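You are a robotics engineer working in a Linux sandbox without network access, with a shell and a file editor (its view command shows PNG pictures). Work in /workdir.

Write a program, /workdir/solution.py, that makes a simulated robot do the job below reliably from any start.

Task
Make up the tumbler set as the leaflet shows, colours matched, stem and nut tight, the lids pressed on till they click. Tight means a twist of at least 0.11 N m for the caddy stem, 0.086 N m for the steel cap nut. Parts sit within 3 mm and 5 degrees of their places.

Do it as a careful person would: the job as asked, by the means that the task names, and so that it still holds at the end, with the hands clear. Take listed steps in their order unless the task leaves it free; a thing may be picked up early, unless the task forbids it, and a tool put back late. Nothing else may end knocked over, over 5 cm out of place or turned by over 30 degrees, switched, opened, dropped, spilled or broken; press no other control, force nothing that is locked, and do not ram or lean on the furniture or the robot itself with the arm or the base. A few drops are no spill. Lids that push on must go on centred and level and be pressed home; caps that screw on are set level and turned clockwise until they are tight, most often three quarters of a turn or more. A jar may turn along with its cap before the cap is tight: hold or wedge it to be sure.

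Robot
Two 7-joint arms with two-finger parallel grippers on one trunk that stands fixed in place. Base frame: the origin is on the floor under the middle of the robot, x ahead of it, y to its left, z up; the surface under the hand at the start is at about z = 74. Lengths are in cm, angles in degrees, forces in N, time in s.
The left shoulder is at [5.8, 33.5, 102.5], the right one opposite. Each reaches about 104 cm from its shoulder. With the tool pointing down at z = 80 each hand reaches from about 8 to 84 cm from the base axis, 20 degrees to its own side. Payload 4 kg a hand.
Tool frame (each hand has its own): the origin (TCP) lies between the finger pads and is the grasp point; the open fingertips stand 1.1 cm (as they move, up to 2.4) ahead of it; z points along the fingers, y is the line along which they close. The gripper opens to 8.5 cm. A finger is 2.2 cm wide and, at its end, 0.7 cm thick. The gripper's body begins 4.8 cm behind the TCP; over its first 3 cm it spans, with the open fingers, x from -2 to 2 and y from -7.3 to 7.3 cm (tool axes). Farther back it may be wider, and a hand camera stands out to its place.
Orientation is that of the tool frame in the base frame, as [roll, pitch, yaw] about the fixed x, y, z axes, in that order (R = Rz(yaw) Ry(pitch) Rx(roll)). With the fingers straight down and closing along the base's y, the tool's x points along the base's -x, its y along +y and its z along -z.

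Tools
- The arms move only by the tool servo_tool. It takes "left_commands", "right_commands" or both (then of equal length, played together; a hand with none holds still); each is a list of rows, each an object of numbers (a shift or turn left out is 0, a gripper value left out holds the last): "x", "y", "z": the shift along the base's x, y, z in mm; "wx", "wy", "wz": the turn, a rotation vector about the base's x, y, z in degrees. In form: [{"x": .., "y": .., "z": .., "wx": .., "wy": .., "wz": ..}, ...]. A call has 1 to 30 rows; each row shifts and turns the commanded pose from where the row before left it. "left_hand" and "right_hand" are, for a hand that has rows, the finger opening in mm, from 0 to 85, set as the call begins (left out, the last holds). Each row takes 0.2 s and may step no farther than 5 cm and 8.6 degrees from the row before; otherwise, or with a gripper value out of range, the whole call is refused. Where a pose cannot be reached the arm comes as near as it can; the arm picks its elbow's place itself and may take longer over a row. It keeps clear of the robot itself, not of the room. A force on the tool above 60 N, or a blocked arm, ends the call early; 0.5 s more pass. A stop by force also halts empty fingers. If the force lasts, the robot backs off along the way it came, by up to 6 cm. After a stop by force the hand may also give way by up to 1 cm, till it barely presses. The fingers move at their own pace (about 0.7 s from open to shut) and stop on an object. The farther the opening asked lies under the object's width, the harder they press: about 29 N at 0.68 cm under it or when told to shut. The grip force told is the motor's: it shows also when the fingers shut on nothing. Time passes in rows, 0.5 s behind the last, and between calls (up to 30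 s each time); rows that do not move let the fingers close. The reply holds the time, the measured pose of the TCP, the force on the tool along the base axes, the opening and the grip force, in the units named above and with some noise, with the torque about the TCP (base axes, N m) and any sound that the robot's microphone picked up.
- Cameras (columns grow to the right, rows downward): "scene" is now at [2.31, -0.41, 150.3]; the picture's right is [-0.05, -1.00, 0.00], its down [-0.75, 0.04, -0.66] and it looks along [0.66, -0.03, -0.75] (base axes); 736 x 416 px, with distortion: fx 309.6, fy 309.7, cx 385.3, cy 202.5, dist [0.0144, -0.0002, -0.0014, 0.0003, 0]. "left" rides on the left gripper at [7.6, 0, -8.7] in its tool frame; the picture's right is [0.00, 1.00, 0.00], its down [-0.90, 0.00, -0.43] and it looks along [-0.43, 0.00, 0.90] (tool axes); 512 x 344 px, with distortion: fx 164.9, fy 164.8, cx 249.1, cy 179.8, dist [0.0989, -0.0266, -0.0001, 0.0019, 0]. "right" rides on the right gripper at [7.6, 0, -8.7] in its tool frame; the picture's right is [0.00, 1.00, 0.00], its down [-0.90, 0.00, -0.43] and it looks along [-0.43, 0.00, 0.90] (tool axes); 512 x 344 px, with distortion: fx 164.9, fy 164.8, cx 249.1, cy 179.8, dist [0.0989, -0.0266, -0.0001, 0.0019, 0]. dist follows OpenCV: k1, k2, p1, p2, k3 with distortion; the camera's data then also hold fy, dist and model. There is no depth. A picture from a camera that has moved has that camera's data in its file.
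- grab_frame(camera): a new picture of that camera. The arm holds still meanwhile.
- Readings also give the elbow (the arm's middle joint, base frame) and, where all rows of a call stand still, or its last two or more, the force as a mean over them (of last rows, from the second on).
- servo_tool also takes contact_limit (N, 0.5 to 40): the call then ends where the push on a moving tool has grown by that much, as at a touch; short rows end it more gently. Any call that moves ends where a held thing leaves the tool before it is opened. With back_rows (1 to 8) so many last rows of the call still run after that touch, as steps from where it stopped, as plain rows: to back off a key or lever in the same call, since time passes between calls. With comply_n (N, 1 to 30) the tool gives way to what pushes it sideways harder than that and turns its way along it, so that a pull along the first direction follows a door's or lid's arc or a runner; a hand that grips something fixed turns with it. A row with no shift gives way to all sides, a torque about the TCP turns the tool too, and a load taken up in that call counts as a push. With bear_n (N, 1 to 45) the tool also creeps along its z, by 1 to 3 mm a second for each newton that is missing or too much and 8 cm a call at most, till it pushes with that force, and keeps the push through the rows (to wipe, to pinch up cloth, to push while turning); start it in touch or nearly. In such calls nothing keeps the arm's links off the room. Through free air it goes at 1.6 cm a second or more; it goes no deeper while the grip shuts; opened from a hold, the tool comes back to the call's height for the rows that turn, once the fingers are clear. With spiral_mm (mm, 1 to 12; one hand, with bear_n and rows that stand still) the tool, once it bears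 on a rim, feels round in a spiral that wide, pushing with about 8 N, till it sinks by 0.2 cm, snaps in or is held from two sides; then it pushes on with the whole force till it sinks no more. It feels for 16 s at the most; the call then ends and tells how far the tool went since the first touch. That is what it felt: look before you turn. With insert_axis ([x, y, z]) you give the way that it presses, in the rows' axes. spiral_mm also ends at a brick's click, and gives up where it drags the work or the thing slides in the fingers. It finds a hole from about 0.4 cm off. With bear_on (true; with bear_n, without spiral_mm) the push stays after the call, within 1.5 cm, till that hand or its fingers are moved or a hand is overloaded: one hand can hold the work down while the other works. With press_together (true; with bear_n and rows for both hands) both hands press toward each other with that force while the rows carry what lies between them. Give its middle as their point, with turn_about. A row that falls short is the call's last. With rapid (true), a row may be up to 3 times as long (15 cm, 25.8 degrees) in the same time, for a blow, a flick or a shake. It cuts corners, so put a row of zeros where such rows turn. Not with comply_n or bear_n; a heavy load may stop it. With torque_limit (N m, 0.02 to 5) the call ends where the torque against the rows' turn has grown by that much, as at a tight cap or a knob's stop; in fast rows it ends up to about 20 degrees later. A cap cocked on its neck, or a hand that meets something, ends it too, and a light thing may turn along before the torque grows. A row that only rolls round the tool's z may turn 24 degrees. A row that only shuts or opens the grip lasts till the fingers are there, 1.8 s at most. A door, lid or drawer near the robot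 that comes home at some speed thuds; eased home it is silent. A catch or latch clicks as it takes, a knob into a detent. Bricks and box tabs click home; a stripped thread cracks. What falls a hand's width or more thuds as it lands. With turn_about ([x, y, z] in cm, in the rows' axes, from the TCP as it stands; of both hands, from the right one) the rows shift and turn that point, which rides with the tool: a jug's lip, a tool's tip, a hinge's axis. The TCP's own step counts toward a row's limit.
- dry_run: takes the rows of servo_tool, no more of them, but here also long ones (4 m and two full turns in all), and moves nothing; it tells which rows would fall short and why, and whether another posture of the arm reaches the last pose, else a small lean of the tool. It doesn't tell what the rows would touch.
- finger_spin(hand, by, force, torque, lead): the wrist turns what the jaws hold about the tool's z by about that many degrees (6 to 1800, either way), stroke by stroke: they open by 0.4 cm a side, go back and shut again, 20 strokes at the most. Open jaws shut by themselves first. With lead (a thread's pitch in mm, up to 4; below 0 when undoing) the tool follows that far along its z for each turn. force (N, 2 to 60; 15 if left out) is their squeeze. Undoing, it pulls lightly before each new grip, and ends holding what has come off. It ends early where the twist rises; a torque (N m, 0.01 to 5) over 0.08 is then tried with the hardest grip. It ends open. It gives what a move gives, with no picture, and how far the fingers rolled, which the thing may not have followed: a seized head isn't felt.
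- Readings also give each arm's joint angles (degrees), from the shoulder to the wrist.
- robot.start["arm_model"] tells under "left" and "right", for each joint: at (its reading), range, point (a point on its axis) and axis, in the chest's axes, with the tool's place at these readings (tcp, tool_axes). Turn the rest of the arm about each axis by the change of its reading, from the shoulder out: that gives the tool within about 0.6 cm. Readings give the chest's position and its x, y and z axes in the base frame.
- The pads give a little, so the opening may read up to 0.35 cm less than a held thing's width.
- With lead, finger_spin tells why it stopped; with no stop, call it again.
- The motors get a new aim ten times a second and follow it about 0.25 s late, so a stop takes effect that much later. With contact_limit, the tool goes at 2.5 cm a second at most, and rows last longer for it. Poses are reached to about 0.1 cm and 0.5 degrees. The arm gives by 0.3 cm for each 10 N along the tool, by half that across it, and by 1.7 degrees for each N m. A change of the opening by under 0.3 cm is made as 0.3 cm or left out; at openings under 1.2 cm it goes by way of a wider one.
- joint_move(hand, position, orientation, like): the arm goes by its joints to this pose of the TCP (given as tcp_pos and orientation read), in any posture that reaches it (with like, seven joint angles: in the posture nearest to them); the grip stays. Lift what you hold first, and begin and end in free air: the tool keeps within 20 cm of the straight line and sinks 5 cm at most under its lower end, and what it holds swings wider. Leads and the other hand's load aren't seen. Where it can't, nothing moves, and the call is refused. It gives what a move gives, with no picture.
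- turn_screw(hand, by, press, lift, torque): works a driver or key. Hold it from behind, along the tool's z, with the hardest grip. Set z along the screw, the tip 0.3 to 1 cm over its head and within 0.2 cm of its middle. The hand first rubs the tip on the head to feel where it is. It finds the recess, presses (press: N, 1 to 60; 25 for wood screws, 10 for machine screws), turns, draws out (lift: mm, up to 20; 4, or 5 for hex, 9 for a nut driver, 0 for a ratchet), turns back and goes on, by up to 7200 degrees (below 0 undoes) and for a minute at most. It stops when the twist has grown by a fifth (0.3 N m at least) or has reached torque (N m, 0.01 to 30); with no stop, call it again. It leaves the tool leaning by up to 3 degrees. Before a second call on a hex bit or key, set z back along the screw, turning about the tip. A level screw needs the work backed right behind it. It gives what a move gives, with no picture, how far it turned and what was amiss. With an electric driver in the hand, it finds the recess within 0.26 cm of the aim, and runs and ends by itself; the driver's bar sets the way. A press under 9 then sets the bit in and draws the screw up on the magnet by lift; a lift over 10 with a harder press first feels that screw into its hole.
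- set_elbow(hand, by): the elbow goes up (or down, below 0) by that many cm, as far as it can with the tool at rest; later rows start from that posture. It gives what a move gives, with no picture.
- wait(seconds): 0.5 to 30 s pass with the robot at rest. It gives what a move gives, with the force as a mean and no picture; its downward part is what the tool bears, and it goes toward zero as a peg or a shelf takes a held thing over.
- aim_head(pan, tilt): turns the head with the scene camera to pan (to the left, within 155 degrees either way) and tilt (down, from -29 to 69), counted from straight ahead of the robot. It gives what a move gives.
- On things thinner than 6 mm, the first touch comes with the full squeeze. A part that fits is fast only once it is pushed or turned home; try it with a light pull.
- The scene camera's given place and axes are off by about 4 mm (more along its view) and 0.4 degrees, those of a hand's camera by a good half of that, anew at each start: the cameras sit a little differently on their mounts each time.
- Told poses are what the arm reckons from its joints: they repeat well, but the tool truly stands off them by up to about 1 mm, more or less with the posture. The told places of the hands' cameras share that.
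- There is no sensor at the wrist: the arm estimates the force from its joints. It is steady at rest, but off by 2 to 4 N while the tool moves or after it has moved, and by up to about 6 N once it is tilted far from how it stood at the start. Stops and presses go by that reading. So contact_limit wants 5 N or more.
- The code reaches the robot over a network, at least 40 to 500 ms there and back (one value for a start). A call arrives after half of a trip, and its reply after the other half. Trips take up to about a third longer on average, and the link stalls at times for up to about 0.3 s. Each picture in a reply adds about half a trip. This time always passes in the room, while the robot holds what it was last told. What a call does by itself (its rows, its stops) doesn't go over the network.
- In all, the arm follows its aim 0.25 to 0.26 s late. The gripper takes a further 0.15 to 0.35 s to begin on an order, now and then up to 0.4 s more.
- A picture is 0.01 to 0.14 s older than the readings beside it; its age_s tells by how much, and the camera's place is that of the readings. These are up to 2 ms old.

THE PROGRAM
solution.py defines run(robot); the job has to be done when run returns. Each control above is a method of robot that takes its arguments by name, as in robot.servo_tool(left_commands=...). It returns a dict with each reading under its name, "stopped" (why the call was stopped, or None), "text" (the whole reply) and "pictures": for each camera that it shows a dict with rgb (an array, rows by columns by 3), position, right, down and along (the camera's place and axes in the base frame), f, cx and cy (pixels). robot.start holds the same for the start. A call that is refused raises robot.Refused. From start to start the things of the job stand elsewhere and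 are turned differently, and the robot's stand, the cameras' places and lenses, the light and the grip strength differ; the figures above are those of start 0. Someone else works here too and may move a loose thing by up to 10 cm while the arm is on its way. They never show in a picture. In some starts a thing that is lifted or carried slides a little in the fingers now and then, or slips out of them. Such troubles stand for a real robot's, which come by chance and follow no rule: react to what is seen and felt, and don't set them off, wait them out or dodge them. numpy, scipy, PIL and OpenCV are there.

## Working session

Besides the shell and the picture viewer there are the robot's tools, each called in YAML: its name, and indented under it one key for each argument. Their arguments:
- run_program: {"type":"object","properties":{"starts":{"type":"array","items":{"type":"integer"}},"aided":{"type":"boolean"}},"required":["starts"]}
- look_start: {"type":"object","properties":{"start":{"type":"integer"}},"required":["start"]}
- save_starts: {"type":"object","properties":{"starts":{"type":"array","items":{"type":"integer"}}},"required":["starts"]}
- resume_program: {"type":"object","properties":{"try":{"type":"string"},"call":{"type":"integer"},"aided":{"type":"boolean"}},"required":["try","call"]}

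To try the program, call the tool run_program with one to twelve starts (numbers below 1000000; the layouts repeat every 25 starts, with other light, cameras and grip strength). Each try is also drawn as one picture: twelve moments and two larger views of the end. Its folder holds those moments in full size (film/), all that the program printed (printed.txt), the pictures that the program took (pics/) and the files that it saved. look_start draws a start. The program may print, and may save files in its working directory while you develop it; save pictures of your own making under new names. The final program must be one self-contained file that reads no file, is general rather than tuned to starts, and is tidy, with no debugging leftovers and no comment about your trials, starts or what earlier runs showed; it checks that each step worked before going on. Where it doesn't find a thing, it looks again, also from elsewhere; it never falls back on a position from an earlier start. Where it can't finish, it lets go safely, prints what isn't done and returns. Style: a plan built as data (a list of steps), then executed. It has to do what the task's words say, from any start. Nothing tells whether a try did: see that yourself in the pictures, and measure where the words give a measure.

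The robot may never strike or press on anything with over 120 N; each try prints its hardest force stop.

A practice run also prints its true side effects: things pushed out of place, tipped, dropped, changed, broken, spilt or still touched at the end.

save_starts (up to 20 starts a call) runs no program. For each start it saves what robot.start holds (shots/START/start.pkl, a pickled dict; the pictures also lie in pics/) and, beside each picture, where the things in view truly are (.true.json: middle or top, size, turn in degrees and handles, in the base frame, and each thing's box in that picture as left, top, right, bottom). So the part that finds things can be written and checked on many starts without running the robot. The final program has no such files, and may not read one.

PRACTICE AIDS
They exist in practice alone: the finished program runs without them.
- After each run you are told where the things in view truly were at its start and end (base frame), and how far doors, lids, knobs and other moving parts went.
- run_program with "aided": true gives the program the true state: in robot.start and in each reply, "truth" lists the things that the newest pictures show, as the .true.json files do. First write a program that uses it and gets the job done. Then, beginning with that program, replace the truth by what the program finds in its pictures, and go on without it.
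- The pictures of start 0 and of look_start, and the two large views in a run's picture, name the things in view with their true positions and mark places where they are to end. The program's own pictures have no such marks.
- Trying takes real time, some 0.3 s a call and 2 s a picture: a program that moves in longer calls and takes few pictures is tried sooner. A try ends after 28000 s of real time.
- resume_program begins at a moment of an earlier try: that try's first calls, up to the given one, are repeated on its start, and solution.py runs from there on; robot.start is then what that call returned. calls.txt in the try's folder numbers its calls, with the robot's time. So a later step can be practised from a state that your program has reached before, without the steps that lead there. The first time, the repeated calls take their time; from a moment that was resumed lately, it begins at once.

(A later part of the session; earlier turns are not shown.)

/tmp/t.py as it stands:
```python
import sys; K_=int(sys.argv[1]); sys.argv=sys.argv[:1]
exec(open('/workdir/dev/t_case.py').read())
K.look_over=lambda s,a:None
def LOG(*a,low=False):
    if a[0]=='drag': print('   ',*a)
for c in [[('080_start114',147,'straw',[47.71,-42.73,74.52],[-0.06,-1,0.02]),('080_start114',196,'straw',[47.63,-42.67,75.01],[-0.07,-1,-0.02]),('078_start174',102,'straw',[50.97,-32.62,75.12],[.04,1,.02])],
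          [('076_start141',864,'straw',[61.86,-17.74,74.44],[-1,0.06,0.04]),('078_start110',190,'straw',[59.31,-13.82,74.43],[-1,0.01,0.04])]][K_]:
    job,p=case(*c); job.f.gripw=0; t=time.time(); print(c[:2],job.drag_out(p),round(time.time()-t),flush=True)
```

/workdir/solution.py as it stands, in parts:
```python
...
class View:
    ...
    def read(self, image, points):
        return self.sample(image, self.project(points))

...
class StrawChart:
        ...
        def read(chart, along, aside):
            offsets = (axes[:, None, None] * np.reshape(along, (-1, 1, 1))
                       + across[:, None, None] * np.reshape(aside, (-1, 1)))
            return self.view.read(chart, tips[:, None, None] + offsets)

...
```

```bash
cd /workdir && sed -i 's/^for c in/lib.LOG=LOG\nfor c in/' /tmp/t.py; export OMP_NUM_THREADS=1 OPENBLAS_NUM_THREADS=1; timeout 90 python /tmp/t.py 0 > /tmp/a0 2>&1 & timeout 90 python /tmp/t.py 1 > /tmp/a1 2>&1; wait; cat /tmp/a0 /tmp/a1; diff dev/solution_074.py solution.py | grep '^>' | cut -c3-; cp solution.py dev/solution_081.py; grep -c "LOG(" solution.py
```

```text
    drag straw right [  46.95  -33.77   76.98 -180.     -0.      0.  ] [-0.3  -4.99  0.  ] 0.0
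('080_start114', 147) True 4
    drag straw right [  46.95  -33.7    77.73 -180.     -0.     -0.  ] [-0.35 -4.99 -0.  ] 0.0
('080_start114', 196) True 4
    drag straw right [  50.4   -26.79   78.07 -170.      0.     -0.  ] [ 1.6  -0.06  0.  ] 6.0
('078_start174', 102) True 3
    drag straw right [ 70.82 -16.98  76.98 -20.    -0.    -0.  ] [-4.99  0.3   0.  ] 0.0
('076_start141', 864) True 14
    drag straw left [ 68.65 -13.26  77.18 180.    15.    -0.  ] [-5.    0.05  0.  ] 0.0
('078_start110', 190) True 8
    For each likely tip, random poses that have their tip there are bred from the best so far. A pose at which the jaws
    have missed the straw counts less.
    fits, ends = [], UP * np.array([[0], [STRAW_TIP]])
            misses = sum(np.linalg.norm(fit.pose.place(ends) - wrong.place(ends)) < 0.3 for wrong in straw.misread)
            doubt = (0.35 if resting else 0.65) + 0.1 * misses
            fits.append(replace(fit, support=fit.support + 0.75 * tip + 0.3 * tube - doubt))
    def ground(self, places):
        """The height of what a thing would lie on at each place, be it a surface or the rim of a tray."""
        heights = self.floor(places, 0.0)
        for tray in self.trays:
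            heights[abs(np.min(TRAY_HALF - abs(tray.local(places)[:, :2]), axis=1)) < 0.3] = TRAY_RIM
        return heights

        rises = np.max(self.ground(middle + way * along[:, None]) + radii - slopes[:, None] * along, axis=1)
    def lets_pass(self, part, shift):
        """Whether a lying slender part can be shifted so far without leaving the table or running into a step."""
        lead = max(part.pose.place(UP * np.array([[0], [part.shape.height]])), key=lambda end: end @ shift)
        heights = self.ground(lead + shift * np.linspace(0, 1, 80)[:, None])
        return (part.middle[0] + shift[0] > TABLE_FRONT + 2 and lead[0] + shift[0] < max(lead[0], LEAFLET_FRONT)
                and abs(part.middle[1] + shift[1]) < TABLE_HALF - 5
                and heights.max() <= max(heights[0], lead[2] - part.shape.radius))

DRAGS, ROLL, DRAG_PRESS = (5.0, 3.0, 1.8), 1.6, 6.0
            above = replace(arm.stance, pos=np.r_[arm.pose.pos[:2] - [3, 0], PARKED[2]], lean=0, bank=0)
            homeward = (above.shifted(share * (parked.pos - above.pos)) for share in np.arange(0, 1, 0.1))
            follow_route(next((stance for stance in homeward if arm.chain.ease(stance) > 0.5), above))
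        """The reachable stances round its axis that get a hold on a part at a pose; those that failed count less.

        A slender part may lie against a rim, which must not get between the jaws with it.
        """
        if part.shape.slender and pose.tilt > 60:
            rims, widths = self.bench.room(*self.bench.things()), (0, FITTINGS[part.kind].diameter)
            stances = [stance for stance in stances
                       if abs(stance.bank) < 31 and all(rims.hand_gap(stance, width)[0] > 0.5 for width in widths)]
    def detour_after(self, part, shift):
        """The detour that would be chosen if a part lay so far from where it does; or None."""
        pose, part.pose = part.pose, part.pose.shifted(shift)
        choice, part.pose = self.choose_detour(part), pose
        return choice

            gaps = {more: room.hand_gap(stance.raised(-more), opening(part)) for more in (0.25, 0.2, 0.15, 0.1)}
            depth = next((more for more, (gap, height) in gaps.items() if gap > 0.15 and height > 0.03), 0.0)
            deeper = stance.raised(-depth)
    def drag_shifts(self, part):
        """The shifts by which a lying part may be rolled aside or drawn along its length.
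        First come those on the shortest way to where a hand can take it, then those that lead away from the caddy.
        for shift in (side * ROLL * np.cross(UP, along) for side in (1, -1)):
            if room.lets_pass(part, shift) and self.detour_after(part, 1.5 * shift):
                yield shift
        ways = [along, -along]
        for distance in np.arange(3.0, 22, 3):
            for way in [way for way in ways if room.lets_pass(part, distance * way)]:
                if self.detour_after(part, distance * way):
                    ways = [other for other in ways if other is not way]
                    yield from (length * way for length in DRAGS if length <= distance)
        shifts = along * grid([1, -1], DRAGS).prod(axis=1)[:, None]
        yield from (shift for shift in shifts if room.lets_pass(part, shift))

    def strokes(self, arm, part, stances, stroke):
        """Those of the stances from which a shut hand can make a stroke at a part, the best first."""
        room = self.bench.room(part)
        stances = [stance for stance in stances if arm.chain.ease(stance.shifted(stroke)) > 0
                   and all(room.hand_gap(stance.shifted(share * stroke), 0)[0] > 0.3 for share in (0, 1, 0.5))]
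        return [stance for _, stance in reaches(room, arm, stances, 0, 2.0, part.middle)]

    def pushes(self, part, shift):
        """The ways to shift a lying part lengthwise with the shut fingers behind it: (arm, stances, stroke, press).

        They stand to one side if something is near; farther, if there is no room otherwise.
        """
        def meets_end(stance):
            core = stance.shifted(3 * way).pose.local(end + way * np.arange(0, 3, 0.2)[:, None])
            met = (abs(core[:, 0]) < aside + 0.1) & (abs(core[:, 1]) < aside - 0.3) & (core[:, 2] < tip_reach(0))
            return abs(way @ stance.pose.rot[:, :2]).min() < 0.3 and met.any() and room.hand_gap(stance, 0)[0] > 0.4

        room, way = self.bench.room(), unit(shift)
        radius, bottom, top = part.shape.sections[0 if way @ part.pose.axis > 0 else -1]
        end = part.pose.place(UP * (bottom if way @ part.pose.axis > 0 else top))
        for aside in (0.9, 1.3) if abs(way @ part.pose.axis) > 0.5 else ():
            points = end - 1.8 * way + np.cross(UP, way) * np.linspace(-aside, aside, 5)[:, None]
            points[:, 2] = np.maximum(room.floor(points), end[2] - radius) + 0.15
            stances = [stance for point in points for stance in pressing_stances(point, 0, (0, 15, -15))
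                       if meets_end(stance)]
            for arm in self.arms:
                yield arm, self.strokes(arm, part, stances, shift + way), shift + way, 0.0

    def drags(self, part, shift):
        """The ways to shift a lying part with the shut fingertips on it: (arm, stances, stroke, press).

        They lie across it, if possible near its middle, and not so near a rim that they might drag the tray. To roll
        the part, they lie flat on its thickest section and go twice as far as it does.
        """
        def lie_across(stance):
            along_x, along_y = abs(part.pose.axis @ stance.pose.rot[:, :2])
            return along_x < 0.4 if rolled else along_y < 0.8 or stance.lean == 0

        room, rolled = self.bench.room(part), abs(unit(shift) @ part.pose.axis) < 0.5
        stroke, leans = (2 * shift, (0,)) if rolled else (shift, (0, 15, 35, 55))
        tops = [part.pose.place(UP * height) + UP * radius - (stroke - shift) / 2
                for radius, bottom, top in ([max(part.shape.sections)] if rolled else part.shape.sections)
                for height in ([(bottom + top) / 2] if rolled else np.arange(bottom + 0.7, top - 0.5, 1.25))]
        tops = [top for top in tops if rolled or np.linalg.norm(room.points - top, axis=1).min() > 0.9]
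        for top, arm in product(sorted(tops, key=lambda top: flat(top - part.middle)), self.arms):
            stances = filter(lie_across, pressing_stances(top, 0, leans))
            yield arm, self.strokes(arm, part, stances, stroke), stroke, DRAG_PRESS
        """Shift a slender part out of a narrow place, after which it has to be found again; returns whether it can."""
        for shift in self.drag_shifts(part):
            for arm, stances, stroke, press in (way for ways in (self.pushes, self.drags) for way in ways(part, shift)):
                if stances:
                    arm.jaws(0)
                if self.way(arm, stances, 2.0):
                    arm.glide(self.go(arm, stances, 2.0).raised(-0.6 if press else 0.0), 0.15, contact_limit=5)
                    feel = dict(bear_n=press, insert_axis=[0, 0, -1]) if press else dict(contact_limit=8)
                    arm.glide(arm.stance.shifted(stroke), 0.3, **feel)
                    part.pose = part.pose.shifted(shift)
                    part.lose()
                    arm.rise(2.0)
                    self.look_over(self.arm_for(part.last_seen))  # the tray may have been pushed along
                    return True
            choice = choice or self.detour_after(part, aside * unit(np.cross(UP, pose.axis)))
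0
```

```bash
cd /workdir; cmp solution.py dev/solution_081.py && echo same; python dev/lint.py; wc solution.py; ls; ls runs 2>/dev/null | tail -20
```

```text
same
unused run
3011 lines; over 120: 0 over 125: 0 max 120
[]
  3010  18815 156515 solution.py
__pycache__
dev
pics
runs
shots
solution.py
src
start0
074_start106
074_start108
074_start113
074_start121
074_start123
074_start124
074_start125
074_start135
074_start141
074_start144
075_start141
076_start141
078_start110
078_start114
078_start160
078_start174
079_start160
079_start174
080_start114
080_start174
```

run_program:
  starts: [126,127,128,129]

```text
start 126: the program ran to its end; ended at 1475 s after 882 calls; force stops 0; side effects: none; picture: runs/081_start126/film.png
truly, at the start (base frame, cm): tumbler caddy middle [66.6, -0.9, 75.6], turned -91.0 degrees; teal silicone boot middle [52.3, 40.3, 75.9], turned -84.0 degrees; teal tumbler middle [68.4, 25.5, 79.3], turned -90.0 degrees; steel straw middle [75.9, -15.4, 81.7], turned -91.0 degrees; orange silicone boot middle [55.6, 29.7, 75.9], turned 47.0 degrees; orange tumbler middle [76.1, 25.5, 79.3], turned -90.0 degrees; steel straw middle [75.8, -20.6, 81.7], turned -91.0 degrees; green silicone boot middle [60.9, 22.5, 75.9], turned -90.0 degrees; green tumbler middle [74.3, 34.8, 79.3], turned -170.0 degrees; steel straw middle [75.7, -25.8, 81.7], turned -91.0 degrees; purple silicone boot middle [54.5, 17.7, 75.9], turned 5.0 degrees; purple tumbler middle [60.1, 40.4, 79.3], turned 49.0 degrees; steel straw middle [75.5, -31.0, 81.7], turned -91.0 degrees; round caddy grip middle [53.6, -31.6, 75.5], turned 102.0 degrees; teal tumbler lid middle [62.6, -46.1, 74.8], turned 1.0 degrees; orange tumbler lid middle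 [70.7, -14.8, 75.4], turned -101.0 degrees
truly, at the end (base frame, cm): tumbler caddy middle [57.9, -0.9, 75.6], turned -91.0 degrees; teal silicone boot middle [53.5, 3.6, 76.5], turned -119.0 degrees; teal tumbler middle [53.5, 3.6, 80.3], turned -127.0 degrees; steel straw middle [62.5, 3.5, 83.2], turned -139.0 degrees; orange silicone boot middle [53.4, -5.2, 76.5], turned 60.0 degrees; orange tumbler middle [53.4, -5.1, 80.3], turned -104.0 degrees; steel straw middle [62.3, -5.2, 83.2], turned -56.0 degrees; green silicone boot middle [62.3, -5.3, 76.5], turned -80.0 degrees; green tumbler middle [62.3, -5.2, 80.3], turned 168.0 degrees; steel straw middle [53.4, -5.2, 83.2], turned -50.0 degrees; purple silicone boot middle [62.4, 3.4, 76.5], turned 2.0 degrees; purple tumbler middle [62.5, 3.5, 80.3], turned 19.0 degrees; steel straw middle [53.4, 3.6, 83.2], turned -46.0 degrees; round caddy grip middle [57.9, -0.9, 92.0], turned 115.0 degrees; teal tumbler lid middle [53.5, 3.6, 85.3], turned 43.0 degrees; orange tumbler lid middle [53.4, -5.1, 85.3], turned -77.0 degrees
The tumbler set is made up.

start 127: the program ran to its end; ended at 1641 s after 956 calls; force stops 0; side effects: none; picture: runs/081_start127/film.png
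truly, at the start (base frame, cm): tumbler caddy middle [67.6, -5.0, 75.6], turned -90.0 degrees; teal silicone boot middle [60.9, 28.5, 75.9], turned -90.0 degrees; teal tumbler middle [68.4, 20.5, 79.3], turned -90.0 degrees; steel straw middle [73.5, -21.4, 81.7], turned -92.0 degrees; orange silicone boot middle [53.4, 28.5, 75.9], turned -90.0 degrees; orange tumbler middle [76.1, 20.5, 79.3], turned -90.0 degrees; steel straw middle [73.3, -26.6, 81.7], turned -92.0 degrees; green silicone boot middle [60.9, 17.5, 75.9], turned -90.0 degrees; green tumbler middle [52.8, 20.1, 79.3], turned 9.0 degrees; steel straw middle [73.1, -31.7, 81.7], turned -92.0 degrees; purple silicone boot middle [52.8, 12.6, 75.9], turned 91.0 degrees; purple tumbler middle [76.0, 34.6, 79.3], turned -159.0 degrees; steel straw middle [72.9, -36.9, 81.7], turned -92.0 degrees; round caddy grip middle [61.1, -36.0, 75.5], turned -128.0 degrees; teal tumbler lid middle [53.6, -34.1, 75.4], turned -13.0 degrees; orange tumbler lid middle [66.2, -21.6, 75.4], turned -107.0 degrees
truly, at the end (base frame, cm): tumbler caddy middle [57.9, -5.4, 75.6], turned -92.0 degrees; teal silicone boot middle [53.6, -0.8, 76.5], turned -116.0 degrees; teal tumbler middle [53.5, -0.8, 80.3], turned -118.0 degrees; steel straw middle [62.4, -1.1, 83.2], turned -22.0 degrees; orange silicone boot middle [53.3, -9.7, 76.5], turned 110.0 degrees; orange tumbler middle [53.4, -9.7, 80.3], turned -117.0 degrees; steel straw middle [62.3, -9.9, 83.2], turned -52.0 degrees; green silicone boot middle [62.2, -10.0, 76.5], turned -115.0 degrees; green tumbler middle [62.3, -9.9, 80.3], turned 0.0 degrees; steel straw middle [53.3, -9.7, 83.2], turned -53.0 degrees; purple silicone boot middle [62.5, -1.1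, 76.5], turned 179.0 degrees; purple tumbler middle [62.5, -1.1, 80.3], turned 146.0 degrees; steel straw middle [53.5, -0.8, 83.2], turned -32.0 degrees; round caddy grip middle [57.8, -5.4, 92.0], turned -112.0 degrees; teal tumbler lid middle [53.5, -0.8, 85.3], turned 2.0 degrees; orange tumbler lid middle [53.4, -9.7, 85.3], turned -87.0 degrees
find the kit and draw the caddy near: the caddy's rings are not where they were seen
The tumbler set is made up.

start 128: the program ran to its end; ended at 1877 s after 1035 calls; force stops 0; side effects: none; picture: runs/081_start128/film.png
truly, at the start (base frame, cm): tumbler caddy middle [67.1, -0.7, 75.6], turned -87.0 degrees; teal silicone boot middle [69.9, 32.3, 75.9], turned -175.0 degrees; teal tumbler middle [68.4, 25.5, 79.3], turned -90.0 degrees; steel straw middle [76.0, -17.0, 81.7], turned -94.0 degrees; orange silicone boot middle [53.4, 33.5, 75.9], turned -90.0 degrees; orange tumbler middle [76.1, 25.5, 79.3], turned -90.0 degrees; steel straw middle [75.6, -22.2, 81.7], turned -94.0 degrees; green silicone boot middle [60.9, 22.5, 75.9], turned -90.0 degrees; green tumbler middle [58.6, 40.9, 79.3], turned 34.0 degrees; steel straw middle [75.3, -27.4, 81.7], turned -94.0 degrees; purple silicone boot middle [54.4, 26.0, 75.9], turned -98.0 degrees; purple tumbler middle [76.9, 35.3, 79.3], turned -47.0 degrees; steel straw middle [74.9, -32.6, 81.7], turned -94.0 degrees; round caddy grip middle [70.7, -20.5, 75.5], turned 131.0 degrees; teal tumbler lid middle [69.2, -31.0, 75.4], turned -155.0 degrees; orange tumbler lid middle [61.7, -15.0, 75.4], turned -22.0 degrees
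truly, at the end (base frame, cm): tumbler caddy middle [58.6, -0.7, 75.6], turned -84.0 degrees; teal silicone boot middle [53.7, 3.3, 76.5], turned 147.0 degrees; teal tumbler middle [53.8, 3.3, 80.3], turned -36.0 degrees; steel straw middle [62.6, 4.3, 83.2], turned 173.0 degrees; orange silicone boot middle [54.7, -5.5, 76.5], turned -83.0 degrees; orange tumbler middle [54.6, -5.4, 80.3], turned -129.0 degrees; steel straw middle [63.5, -4.5, 83.2], turned -50.0 degrees; green silicone boot middle [63.4, -4.5, 76.5], turned 143.0 degrees; green tumbler middle [63.5, -4.5, 80.3], turned 12.0 degrees; steel straw middle [54.6, -5.4, 83.2], turned -47.0 degrees; purple silicone boot middle [62.6, 4.2, 76.5], turned -100.0 degrees; purple tumbler middle [62.6, 4.2, 80.3], turned -113.0 degrees; steel straw middle [53.8, 3.3, 83.2], turned -45.0 degrees; round caddy grip middle [58.5, -0.7, 92.0], turned 1.0 degrees; teal tumbler lid middle [53.8, 3.3, 85.3], turned -122.0 degrees; orange tumbler lid middle [54.6, -5.4, 85.3], turned -4.0 degrees
put the far right boot in: the green boot slipped out of the fingers
The tumbler set is made up.

start 129: the program ran to its end; ended at 2531 s after 1309 calls; force stops 0; side effects: none; picture: runs/081_start129/film.png
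truly, at the start (base frame, cm): tumbler caddy middle [67.6, 0.0, 75.6], turned -90.0 degrees; teal silicone boot middle [66.7, 38.4, 75.9], turned 71.0 degrees; teal tumbler middle [68.4, 25.5, 79.3], turned -90.0 degrees; steel straw middle [74.1, -17.6, 81.7], turned -94.0 degrees; orange silicone boot middle [53.4, 33.5, 75.9], turned -90.0 degrees; orange tumbler middle [76.1, 25.5, 79.3], turned -90.0 degrees; steel straw middle [73.7, -22.8, 81.7], turned -94.0 degrees; green silicone boot middle [60.9, 22.5, 75.9], turned -90.0 degrees; green tumbler middle [55.1, 40.6, 79.3], turned 6.0 degrees; steel straw middle [73.4, -28.0, 81.7], turned -94.0 degrees; purple silicone boot middle [53.5, 24.8, 75.9], turned 165.0 degrees; purple tumbler middle [74.9, 34.6, 79.3], turned 20.0 degrees; steel straw middle [73.0, -33.1, 81.7], turned -94.0 degrees; round caddy grip middle [57.5, -38.8, 75.5], turned 134.0 degrees; teal tumbler lid middle [65.7, -30.0, 75.4], turned 153.0 degrees; orange tumbler lid middle [61.0, -18.1, 75.4], turned -94.0 degrees
truly, at the end (base frame, cm): tumbler caddy middle [57.8, -0.2, 75.6], turned -90.0 degrees; teal silicone boot middle [53.4, 4.2, 76.5], turned -6.0 degrees; teal tumbler middle [53.3, 4.2, 80.3], turned -128.0 degrees; steel straw middle [62.3, 4.3, 83.2], turned -103.0 degrees; orange silicone boot middle [53.4, -4.5, 76.5], turned -111.0 degrees; orange tumbler middle [53.4, -4.5, 80.3], turned -103.0 degrees; steel straw middle [62.3, -4.7, 83.2], turned -51.0 degrees; green silicone boot middle [62.3, -4.7, 76.5], turned -52.0 degrees; green tumbler middle [62.3, -4.7, 80.3], turned -19.0 degrees; steel straw middle [53.4, -4.5, 83.2], turned 171.0 degrees; purple silicone boot middle [62.3, 4.2, 76.5],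 turned -129.0 degrees; purple tumbler middle [62.3, 4.3, 80.3], turned -45.0 degrees; steel straw middle [53.3, 4.3, 83.2], turned -44.0 degrees; round caddy grip middle [57.8, -0.2, 92.0], turned 150.0 degrees; teal tumbler lid middle [53.3, 4.2, 85.3], turned 179.0 degrees; orange tumbler lid middle [53.4, -4.5, 85.3], turned -22.0 degrees
put the far right boot in: the green boot slipped out of the fingers
put the far left tumbler in: the purple tumbler slipped out of the fingers
put the near right straw in: the straw does not go in
put the near right straw in: the straw slipped out of the fingers
The tumbler set is made up.
```

```bash
cd /workdir; cat dev/endm.py; ls -la --time-style=full-iso runs/081_start12*/film.png runs/081_start12*/printed.txt; ls runs/081_start126/film; ls runs/081_start126/pics | tail -5; nproc; uptime
```

```text
import cv2, numpy as np, glob, json, re, os
cad={102:(58,-5.1),104:(58,-.3),106:(57.9,-2.1),108:(58.2,-5.9),113:(58.1,0),121:(58.1,5.3),123:(58,-1.6),124:(58.5,-1.1),125:(58,5),135:(58,-1),141:(58,-5.1),144:(58.1,-.1)}
tiles=[]
for s,(x,y) in cad.items():
    fs=sorted(glob.glob(f'runs/074_start{s}/pics/*.json'), key=lambda f:int(os.path.basename(f).split('_')[0]))
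    for f in reversed(fs):
        if 'scene' in f or 'true' in f: continue
        j=json.load(open(f)); c=np.array([x,y,87.0])-np.array(j['position'])
        z=c@np.array(j['along'])
        if z<8 or np.linalg.norm(c)>32: continue
        u=j['cx']+j['f']*(c@np.array(j['right']))/z; v=j['cy']+j['f']*(c@np.array(j['down']))/z
        if 90<u<420 and 50<v<280: break
    im=cv2.imread(f.replace('.json','.png')); im=cv2.copyMakeBorder(im,100,100,100,100,cv2.BORDER_CONSTANT)
    u,v=int(u)+100,int(v)+100
    t=cv2.resize(im[v-80:v+100,u-100:u+100],None,fx=2,fy=2,interpolation=cv2.INTER_CUBIC)
    cv2.putText(t,f'{s} {os.path.basename(f)[:-5]} / {os.path.basename(fs[-1])[:4]}',(5,18),0,0.55,(0,255,255),2); tiles.append(t)
cv2.imwrite('/tmp/end_hand.png',np.vstack([np.hstack(tiles[i:i+4]) for i in (0,4,8)]))
tiles=[]
for s,(x,y) in cad.items():
    f=sorted(glob.glob(f'runs/074_start{s}/film/11_*'))[0]; im=cv2.imread(f)
    j=json.load(open(sorted(glob.glob(f'runs/074_start{s}/pics/*scene.json'), key=lambda f:int(os.path.basename(f).split('_')[0]))[-1]))
    c=np.array([x,y,84.0])-np.array(j['position']); z=c@np.array(j['along']); k=im.shape[1]/736
    u=int(k*(j['cx']+j['f']*(c@np.array(j['right']))/z)); v=int(k*(j['cy']+j['f']*(c@np.array(j['down']))/z)); h=int(50*k)
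    t=cv2.resize(im[v-h:v+h,u-h:u+h],(360,360),interpolation=cv2.INTER_CUBIC); cv2.putText(t,str(s),(5,18),0,0.6,(0,255,255),2); tiles.append(t)
cv2.imwrite('/tmp/end_scene.png',np.vstack([np.hstack(tiles[i:i+4]) for i in (0,4,8)]))
-rw-r--r-- 1 agent agent 1360867 1970-01-01 00:00:00.000000000 +0000 runs/081_start126/film.png
-rw-r--r-- 1 agent agent      28 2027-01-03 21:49:42.981079268 +0000 runs/081_start126/printed.txt
-rw-r--r-- 1 agent agent 1375863 1970-01-01 00:00:00.000000000 +0000 runs/081_start127/film.png
-rw-r--r-- 1 agent agent     113 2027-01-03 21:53:06.462797940 +0000 runs/081_start127/printed.txt
-rw-r--r-- 1 agent agent 1340578 1970-01-01 00:00:00.000000000 +0000 runs/081_start128/film.png
-rw-r--r-- 1 agent agent      97 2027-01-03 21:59:13.168333078 +0000 runs/081_start128/printed.txt
-rw-r--r-- 1 agent agent 1396146 1970-01-01 00:00:00.000000000 +0000 runs/081_start129/film.png
-rw-r--r-- 1 agent agent     292 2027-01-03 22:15:05.945432337 +0000 runs/081_start129/printed.txt
00_0s.png
01_49s.png
02_87s.png
03_146s.png
04_238s.png
05_335s.png
06_514s.png
07_669s.png
08_834s.png
09_1031s.png
10_1206s.png
11_1475s.png
931_right.png
935_right.json
935_right.png
942_right.json
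942_right.png
2
 22:16:23 up 10:37,  0 users,  load average: 0.00, 0.08, 0.16
```

```bash
cd /workdir; for r in 072 073 074 078 081; do for d in runs/${r}_start*; do echo "$d $(stat -c %y $d/printed.txt | cut -c12-19) birth $(stat -c %w $d | cut -c12-19) $(ls $d/film | tail -1)"; done; done; stat -c '%y %n' dev/solution_07*.py dev/solution_081.py
```

```text
runs/072_start110 12:03:13 birth 11:51:26 11_610s.png
runs/072_start114 12:04:04 birth 11:51:28 11_643s.png
runs/072_start117 12:06:31 birth 11:51:28 11_762s.png
runs/072_start119 12:07:00 birth 11:51:28 11_835s.png
runs/073_start101 12:49:19 birth 12:09:18 11_1963s.png
runs/073_start103 12:51:13 birth 12:08:50 11_2060s.png
runs/073_start105 12:43:23 birth 12:08:50 11_1584s.png
runs/073_start107 12:46:26 birth 12:09:19 11_1775s.png
runs/073_start109 12:45:14 birth 12:09:50 11_1592s.png
runs/073_start112 12:45:14 birth 12:09:15 11_1629s.png
runs/073_start115 12:45:43 birth 12:08:50 11_1715s.png
runs/073_start116 12:49:56 birth 12:09:44 11_1923s.png
runs/073_start120 12:50:08 birth 12:09:46 11_1931s.png
runs/073_start122 12:47:23 birth 12:09:48 11_1707s.png
runs/073_start139 12:48:14 birth 12:08:50 11_1877s.png
runs/073_start142 12:45:57 birth 12:09:19 11_1714s.png
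runs/074_start102 13:53:03 birth 13:16:12 11_1627s.png
runs/074_start104 14:00:10 birth 13:15:34 11_2058s.png
runs/074_start106 13:56:09 birth 13:15:00 11_1832s.png
runs/074_start108 13:51:49 birth 13:16:12 11_1546s.png
runs/074_start113 14:04:49 birth 13:16:11 11_2269s.png
runs/074_start121 13:53:13 birth 13:15:33 11_1651s.png
runs/074_start123 13:56:27 birth 13:15:33 11_1798s.png
runs/074_start124 14:00:33 birth 13:15:59 11_2061s.png
runs/074_start125 13:53:27 birth 13:15:28 11_1647s.png
runs/074_start135 13:50:47 birth 13:15:01 11_1616s.png
runs/074_start141 14:20:18 birth 13:15:03 11_3181s.png
runs/074_start144 13:54:19 birth 13:15:00 11_1731s.png
runs/078_start110 20:23:06 birth 19:59:23 11_1181s.png
runs/078_start114 20:07:32 birth 19:59:22 11_424s.png
runs/078_start160 20:02:08 birth 19:59:24 11_130s.png
runs/078_start174 20:31:57 birth 19:59:23 11_1507s.png
runs/081_start126 21:49:42 birth 21:13:38 11_1475s.png
runs/081_start127 21:53:06 birth 21:13:38 11_1641s.png
runs/081_start128 21:59:13 birth 21:13:34 11_1877s.png
runs/081_start129 22:15:05 birth 21:13:38 11_2531s.png
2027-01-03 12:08:06.147017375 +0000 dev/solution_073.py
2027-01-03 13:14:08.814290574 +0000 dev/solution_074.py
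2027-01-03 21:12:29.433055891 +0000 dev/solution_081.py
```

run_program:
  starts: [130,131,132,133,134,136]

```text
start 130: the program ran to its end; ended at 1365 s after 720 calls; force stops 0; side effects: tb cup green on the floor; picture: runs/082_start130/film.png
truly, at the start (base frame, cm): tumbler caddy middle [66.3, -1.7, 75.6], turned -95.0 degrees; teal silicone boot middle [60.9, 33.5, 75.9], turned -90.0 degrees; teal tumbler middle [68.4, 25.5, 79.3], turned -90.0 degrees; steel straw middle [75.1, -18.0, 81.7], turned -90.0 degrees; orange silicone boot middle [54.9, 40.3, 75.9], turned -77.0 degrees; orange tumbler middle [76.1, 25.5, 79.3], turned -90.0 degrees; steel straw middle [75.1, -23.2, 81.7], turned -90.0 degrees; green silicone boot middle [60.9, 22.5, 75.9], turned -90.0 degrees; green tumbler middle [69.0, 38.5, 79.3], turned -167.0 degrees; steel straw middle [75.1, -28.4, 81.7], turned -90.0 degrees; purple silicone boot middle [52.7, 17.8, 75.9], turned 105.0 degrees; purple tumbler middle [76.1, 36.5, 79.3], turned -90.0 degrees; steel straw middle [75.1, -33.6, 81.7], turned -90.0 degrees; round caddy grip middle [66.1, -46.2, 74.9], turned 120.0 degrees; teal tumbler lid middle [69.1, -20.8, 75.4], turned -58.0 degrees; orange tumbler lid middle [62.1, -19.5, 75.4], turned -90.0 degrees
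truly, at the end (base frame, cm): tumbler caddy middle [57.9, -1.7, 75.6], turned -95.0 degrees; teal silicone boot middle [53.9, 3.1, 76.5], turned -119.0 degrees; teal tumbler middle [68.4, 25.5, 79.3], turned -90.0 degrees; steel straw middle [75.1, -18.0, 81.7], turned -90.0 degrees; orange silicone boot middle [53.2, -5.7, 76.5], turned -100.0 degrees; orange tumbler middle [76.1, 25.5, 79.3], turned -90.0 degrees; steel straw middle [75.1, -23.2, 81.7], turned -90.0 degrees; green silicone boot middle [61.9, -6.5, 76.5], turned -24.0 degrees; green tumbler middle [59.5, 8.3, 2.1], turned -25.0 degrees; steel straw middle [75.1, -28.4, 81.7], turned -90.0 degrees; purple silicone boot middle [62.7, 2.4, 76.5], turned 116.0 degrees; purple tumbler middle [62.7, 2.4, 80.3], turned -162.0 degrees; steel straw middle [75.1, -33.6, 81.7], turned -90.0 degrees; round caddy grip middle [57.9, -1.7, 92.0], turned 128.0 degrees; teal tumbler lid middle [69.1, -20.8, 75.4], turned -58.0 degrees; orange tumbler lid middle [62.1, -19.5, 75.4], turned -90.0 degrees
put the far right boot in: the jaws missed the green boot
put the far right tumbler in: the green tumbler slipped out of the fingers
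put the far right tumbler in: the green tumbler is not to be found
put the far right tumbler in: the green tumbler is not to be found
put the far right tumbler in: the green tumbler is not to be found
put the far right tumbler in: the green tumbler is not to be found
put the far right tumbler in: the green tumbler is not to be found
Not done: put the far right tumbler in; put the near right tumbler in; put the near left tumbler in; put the far left lid in; press the far left lid till it clicks; put the far right lid in; press the far right lid till it clicks; put the near right lid in; press the near right lid till it clicks; put the near left lid in; press the near left lid till it clicks; put the far left straw in; put the far right straw in; put the near right straw in; put the near left straw in

start 131: the program ran to its end; ended at 1656 s after 922 calls; force stops 0; side effects: none; picture: runs/082_start131/film.png
truly, at the start (base frame, cm): tumbler caddy middle [66.1, -2.2, 75.6], turned -96.0 degrees; teal silicone boot middle [54.8, 39.7, 75.9], turned 55.0 degrees; teal tumbler middle [68.4, 25.5, 79.3], turned -90.0 degrees; steel straw middle [75.0, -19.5, 81.7], turned -89.0 degrees; orange silicone boot middle [53.4, 33.5, 75.9], turned -90.0 degrees; orange tumbler middle [74.8, 25.7, 79.3], turned -7.0 degrees; steel straw middle [75.1, -24.7, 81.7], turned -89.0 degrees; green silicone boot middle [60.9, 22.5, 75.9], turned -90.0 degrees; green tumbler middle [68.4, 36.5, 79.3], turned -90.0 degrees; steel straw middle [75.2, -29.9, 81.7], turned -89.0 degrees; purple silicone boot middle [53.4, 22.5, 75.9], turned -90.0 degrees; purple tumbler middle [76.1, 36.5, 79.3], turned -90.0 degrees; steel straw middle [75.3, -35.1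, 81.7], turned -89.0 degrees; round caddy grip middle [62.8, -39.2, 75.5], turned -89.0 degrees; teal tumbler lid middle [69.3, -26.1, 75.4], turned -71.0 degrees; orange tumbler lid middle [68.5, -18.5, 75.4], turned 88.0 degrees
truly, at the end (base frame, cm): tumbler caddy middle [58.1, -0.9, 75.6], turned -96.0 degrees; teal silicone boot middle [54.1, 3.9, 76.5], turned -58.0 degrees; teal tumbler middle [54.1, 4.0, 80.3], turned -127.0 degrees; steel straw middle [62.9, 3.0, 83.2], turned -25.0 degrees; orange silicone boot middle [53.2, -4.8, 76.5], turned 114.0 degrees; orange tumbler middle [53.2, -4.8, 80.3], turned -6.0 degrees; steel straw middle [62.0, -5.6, 83.2], turned -52.0 degrees; green silicone boot middle [62.0, -5.7, 76.5], turned 22.0 degrees; green tumbler middle [62.0, -5.6, 80.3], turned -113.0 degrees; steel straw middle [53.2, -4.9, 83.2], turned -40.0 degrees; purple silicone boot middle [62.9, 3.0, 76.5], turned -15.0 degrees; purple tumbler middle [63.0, 3.0, 80.3], turned 118.0 degrees; steel straw middle [54.1, 4.0, 83.2], turned -49.0 degrees; round caddy grip middle [58.0, -0.9, 92.0], turned -68.0 degrees; teal tumbler lid middle [54.1, 4.0, 85.3], turned -58.0 degrees; orange tumbler lid middle [53.2, -4.8, 85.3], turned 106.0 degrees
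find the kit and draw the caddy near: the caddy's rings are not where they were seen
The tumbler set is made up.

start 132: the program ran to its end; ended at 1694 s after 932 calls; force stops 0; side effects: none; picture: runs/082_start132/film.png
truly, at the start (base frame, cm): tumbler caddy middle [65.2, -11.9, 75.6], turned -92.0 degrees; teal silicone boot middle [60.6, 27.2, 75.9], turned -98.0 degrees; teal tumbler middle [68.4, 15.5, 79.3], turned -90.0 degrees; steel straw middle [76.4, -26.8, 81.7], turned -91.0 degrees; orange silicone boot middle [53.1, 27.1, 75.9], turned 90.0 degrees; orange tumbler middle [76.1, 15.5, 79.3], turned -90.0 degrees; steel straw middle [76.3, -32.0, 81.7], turned -91.0 degrees; green silicone boot middle [60.9, 12.5, 75.9], turned -90.0 degrees; green tumbler middle [58.6, 19.7, 79.3], turned -88.0 degrees; steel straw middle [76.2, -37.2, 81.7], turned -91.0 degrees; purple silicone boot middle [53.4, 12.5, 75.9], turned -90.0 degrees; purple tumbler middle [76.0, 25.1, 79.3], turned 134.0 degrees; steel straw middle [76.1, -42.4, 81.7], turned -91.0 degrees; round caddy grip middle [67.1, -55.7, 74.9], turned 163.0 degrees; teal tumbler lid middle [66.2, -39.8, 75.4], turned -48.0 degrees; orange tumbler lid middle [65.5, -28.2, 75.4], turned 40.0 degrees
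truly, at the end (base frame, cm): tumbler caddy middle [58.1, -11.0, 75.6], turned -93.0 degrees; teal silicone boot middle [53.9, -6.3, 76.5], turned 53.0 degrees; teal tumbler middle [53.9, -6.3, 80.3], turned -116.0 degrees; steel straw middle [62.9, -6.7, 83.2], turned -19.0 degrees; orange silicone boot middle [53.5, -15.1, 76.5], turned 115.0 degrees; orange tumbler middle [53.5, -15.1, 80.3], turned -105.0 degrees; steel straw middle [62.3, -15.4, 83.2], turned -39.0 degrees; green silicone boot middle [62.3, -15.5, 76.5], turned -80.0 degrees; green tumbler middle [62.3, -15.4, 80.3], turned -48.0 degrees; steel straw middle [53.5, -15.1, 83.2], turned -43.0 degrees; purple silicone boot middle [62.8, -6.7, 76.5], turned -169.0 degrees; purple tumbler middle [62.8, -6.7, 80.3], turned 102.0 degrees; steel straw middle [53.8, -6.3, 83.2], turned -42.0 degrees; round caddy grip middle [58.0, -10.9, 92.0], turned -145.0 degrees; teal tumbler lid middle [53.9, -6.3, 85.3], turned -4.0 degrees; orange tumbler lid middle [53.5, -15.1, 85.3], turned 163.0 degrees
find the kit and draw the caddy near: the caddy's rings are not where they were seen
The tumbler set is made up.

start 133: the program ran to its end; ended at 1533 s after 856 calls; force stops 0; side effects: none; picture: runs/082_start133/film.png
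truly, at the start (base frame, cm): tumbler caddy middle [64.1, -6.8, 75.6], turned -103.0 degrees; teal silicone boot middle [60.8, 33.7, 75.9], turned -54.0 degrees; teal tumbler middle [68.4, 20.5, 79.3], turned -90.0 degrees; steel straw middle [75.1, -23.0, 81.7], turned -90.0 degrees; orange silicone boot middle [55.8, 24.5, 75.9], turned -157.0 degrees; orange tumbler middle [82.2, 20.6, 78.7], turned 140.0 degrees; steel straw middle [75.1, -28.2, 81.7], turned -90.0 degrees; green silicone boot middle [60.9, 17.5, 75.9], turned -90.0 degrees; green tumbler middle [68.8, 33.3, 79.3], turned -94.0 degrees; steel straw middle [75.1, -33.4, 81.7], turned -90.0 degrees; purple silicone boot middle [53.4, 17.5, 75.9], turned -90.0 degrees; purple tumbler middle [76.1, 31.5, 79.3], turned -90.0 degrees; steel straw middle [75.1, -38.6, 81.7], turned -90.0 degrees; round caddy grip middle [61.1, -33.4, 75.5], turned 11.0 degrees; teal tumbler lid middle [68.2, -33.5, 75.4], turned -17.0 degrees; orange tumbler lid middle [71.0, -24.7, 75.4], turned 89.0 degrees
truly, at the end (base frame, cm): tumbler caddy middle [58.1, -6.9, 75.6], turned -102.0 degrees; teal silicone boot middle [54.7, -1.6, 76.5], turned -117.0 degrees; teal tumbler middle [54.6, -1.6, 80.3], turned -118.0 degrees; steel straw middle [63.5, -3.5, 83.2], turned -20.0 degrees; orange silicone boot middle [52.9, -10.3, 76.5], turned -154.0 degrees; orange tumbler middle [52.9, -10.2, 80.3], turned 161.0 degrees; steel straw middle [61.6, -12.1, 83.2], turned -65.0 degrees; green silicone boot middle [61.6, -12.1, 76.5], turned -100.0 degrees; green tumbler middle [61.6, -12.1, 80.3], turned 46.0 degrees; steel straw middle [53.0, -10.2, 83.2], turned -38.0 degrees; purple silicone boot middle [63.4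, -3.5, 76.5], turned -61.0 degrees; purple tumbler middle [63.5, -3.4, 80.3], turned -145.0 degrees; steel straw middle [54.6, -1.6, 83.2], turned -57.0 degrees; round caddy grip middle [58.1, -6.9, 92.0], turned 30.0 degrees; teal tumbler lid middle [54.6, -1.6, 85.3], turned -27.0 degrees; orange tumbler lid middle [52.9, -10.2, 85.3], turned 116.0 degrees
The tumbler set is made up.

start 134: the program ran to its end; ended at 1589 s after 925 calls; force stops 0; side effects: none; picture: runs/082_start134/film.png
truly, at the start (base frame, cm): tumbler caddy middle [67.0, -1.5, 75.6], turned -88.0 degrees; teal silicone boot middle [60.4, 29.7, 75.9], turned -115.0 degrees; teal tumbler middle [70.4, 25.6, 79.3], turned 83.0 degrees; steel straw middle [74.1, -17.7, 81.7], turned -90.0 degrees; orange silicone boot middle [53.8, 39.6, 75.9], turned -144.0 degrees; orange tumbler middle [76.1, 25.5, 79.3], turned -90.0 degrees; steel straw middle [74.1, -22.9, 81.7], turned -90.0 degrees; green silicone boot middle [60.9, 22.5, 75.9], turned -90.0 degrees; green tumbler middle [66.0, 39.0, 79.3], turned 51.0 degrees; steel straw middle [74.1, -28.1, 81.7], turned -90.0 degrees; purple silicone boot middle [53.6, 18.9, 75.9], turned 41.0 degrees; purple tumbler middle [76.1, 36.5, 79.3], turned -90.0 degrees; steel straw middle [74.0, -33.3, 81.7], turned -90.0 degrees; round caddy grip middle [70.4, -46.0, 74.9], turned 16.0 degrees; teal tumbler lid middle [53.5, -44.9, 75.0], turned 145.0 degrees; orange tumbler lid middle [66.2, -17.8, 75.4], turned 92.0 degrees
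truly, at the end (base frame, cm): tumbler caddy middle [58.0, -1.6, 75.6], turned -88.0 degrees; teal silicone boot middle [53.5, 2.8, 76.5], turned -148.0 degrees; teal tumbler middle [53.6, 2.8, 80.3], turned 42.0 degrees; steel straw middle [62.4, 3.1, 83.2], turned -130.0 degrees; orange silicone boot middle [53.7, -6.1, 76.5], turned 135.0 degrees; orange tumbler middle [53.7, -6.0, 80.3], turned -79.0 degrees; steel straw middle [62.6, -5.7, 83.2], turned -57.0 degrees; green silicone boot middle [62.6, -5.8, 76.5], turned -79.0 degrees; green tumbler middle [62.6, -5.7, 80.3], turned 29.0 degrees; steel straw middle [53.7, -6.1, 83.2], turned -43.0 degrees; purple silicone boot middle [62.3, 3.0, 76.5], turned 39.0 degrees; purple tumbler middle [62.4, 3.1, 80.3], turned -140.0 degrees; steel straw middle [53.5, 2.8, 83.2], turned -39.0 degrees; round caddy grip middle [58.0, -1.6, 92.0], turned 65.0 degrees; teal tumbler lid middle [53.6, 2.8, 85.3], turned 169.0 degrees; orange tumbler lid middle [53.7, -6.0, 85.3], turned 110.0 degrees
The tumbler set is made up.

start 136: the program ran to its end; ended at 1463 s after 880 calls; force stops 0; side effects: none; picture: runs/082_start136/film.png
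truly, at the start (base frame, cm): tumbler caddy middle [67.6, 0.0, 75.6], turned -90.0 degrees; teal silicone boot middle [62.6, 30.9, 75.9], turned -78.0 degrees; teal tumbler middle [69.5, 25.2, 79.3], turned -103.0 degrees; steel straw middle [74.0, -16.8, 81.7], turned -93.0 degrees; orange silicone boot middle [53.2, 37.7, 75.9], turned 56.0 degrees; orange tumbler middle [76.1, 25.5, 79.3], turned -90.0 degrees; steel straw middle [73.7, -22.0, 81.7], turned -93.0 degrees; green silicone boot middle [60.9, 22.5, 75.9], turned -90.0 degrees; green tumbler middle [64.6, 40.0, 79.3], turned 110.0 degrees; steel straw middle [73.5, -27.2, 81.7], turned -93.0 degrees; purple silicone boot middle [53.0, 23.1, 75.9], turned -13.0 degrees; purple tumbler middle [76.1, 32.3, 79.3], turned -78.0 degrees; steel straw middle [73.2, -32.4, 81.7], turned -93.0 degrees; round caddy grip middle [66.8, -32.2, 75.5], turned -175.0 degrees; teal tumbler lid middle [56.4, -30.8, 75.4], turned 170.0 degrees; orange tumbler lid middle [64.6, -16.6, 75.4], turned 87.0 degrees
truly, at the end (base frame, cm): tumbler caddy middle [57.9, -0.2, 75.6], turned -90.0 degrees; teal silicone boot middle [53.5, 4.2, 76.5], turned -118.0 degrees; teal tumbler middle [53.5, 4.3, 80.3], turned -133.0 degrees; steel straw middle [62.4, 4.3, 83.2], turned -168.0 degrees; orange silicone boot middle [53.5, -4.6, 76.5], turned 74.0 degrees; orange tumbler middle [53.5, -4.6, 80.3], turned -87.0 degrees; steel straw middle [62.5, -4.7, 83.2], turned -56.0 degrees; green silicone boot middle [62.4, -4.7, 76.5], turned -78.0 degrees; green tumbler middle [62.4, -4.7, 80.3], turned 82.0 degrees; steel straw middle [53.5, -4.6, 83.2], turned -52.0 degrees; purple silicone boot middle [62.4, 4.2, 76.5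], turned -4.0 degrees; purple tumbler middle [62.4, 4.2, 80.3], turned -131.0 degrees; steel straw middle [53.5, 4.3, 83.2], turned -40.0 degrees; round caddy grip middle [57.9, -0.3, 92.0], turned -149.0 degrees; teal tumbler lid middle [53.5, 4.3, 85.3], turned -179.0 degrees; orange tumbler lid middle [53.5, -4.6, 85.3], turned 74.0 degrees
The tumbler set is made up.
```

```bash
cd /workdir; cmp solution.py dev/solution_081.py && echo same
python - <<'E'
s=open('dev/endm.py').read()
import re
s=re.sub(r"cad=\{.*\}\n","cad={126:(57.9,-.9),127:(57.9,-5.4),128:(58.6,-.7),129:(57.8,-.2),131:(58.1,-.9),132:(58.1,-11),133:(58.1,-6.9),134:(58,-1.6),136:(57.9,-.2)}\n",s,1)
s=s.replace("074_start","08[12]_start").replace("tiles[i:i+4]) for i in (0,4,8)","tiles[i:i+3]) for i in (0,3,6)")
open('dev/endm2.py','w').write(s)
E
python dev/endm2.py; ls -la /tmp/end_*.png; grep -n -i -E "thud|left the|leaves|slip" runs/082_start130/calls.txt | head; tail -3 runs/082_start131/calls.txt | cut -c1-300
```

```text
same
-rw-r--r-- 1 agent agent 1879271 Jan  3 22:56 /tmp/end_hand.png
-rw-r--r-- 1 agent agent 1245846 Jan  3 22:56 /tmp/end_scene.png
920 1649.2 s grab_frame
921 1650.9 s servo_tool
922 1655.8 s servo_tool<stdin>:3: DeprecationWarning: 'count' is passed as positional argument
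```

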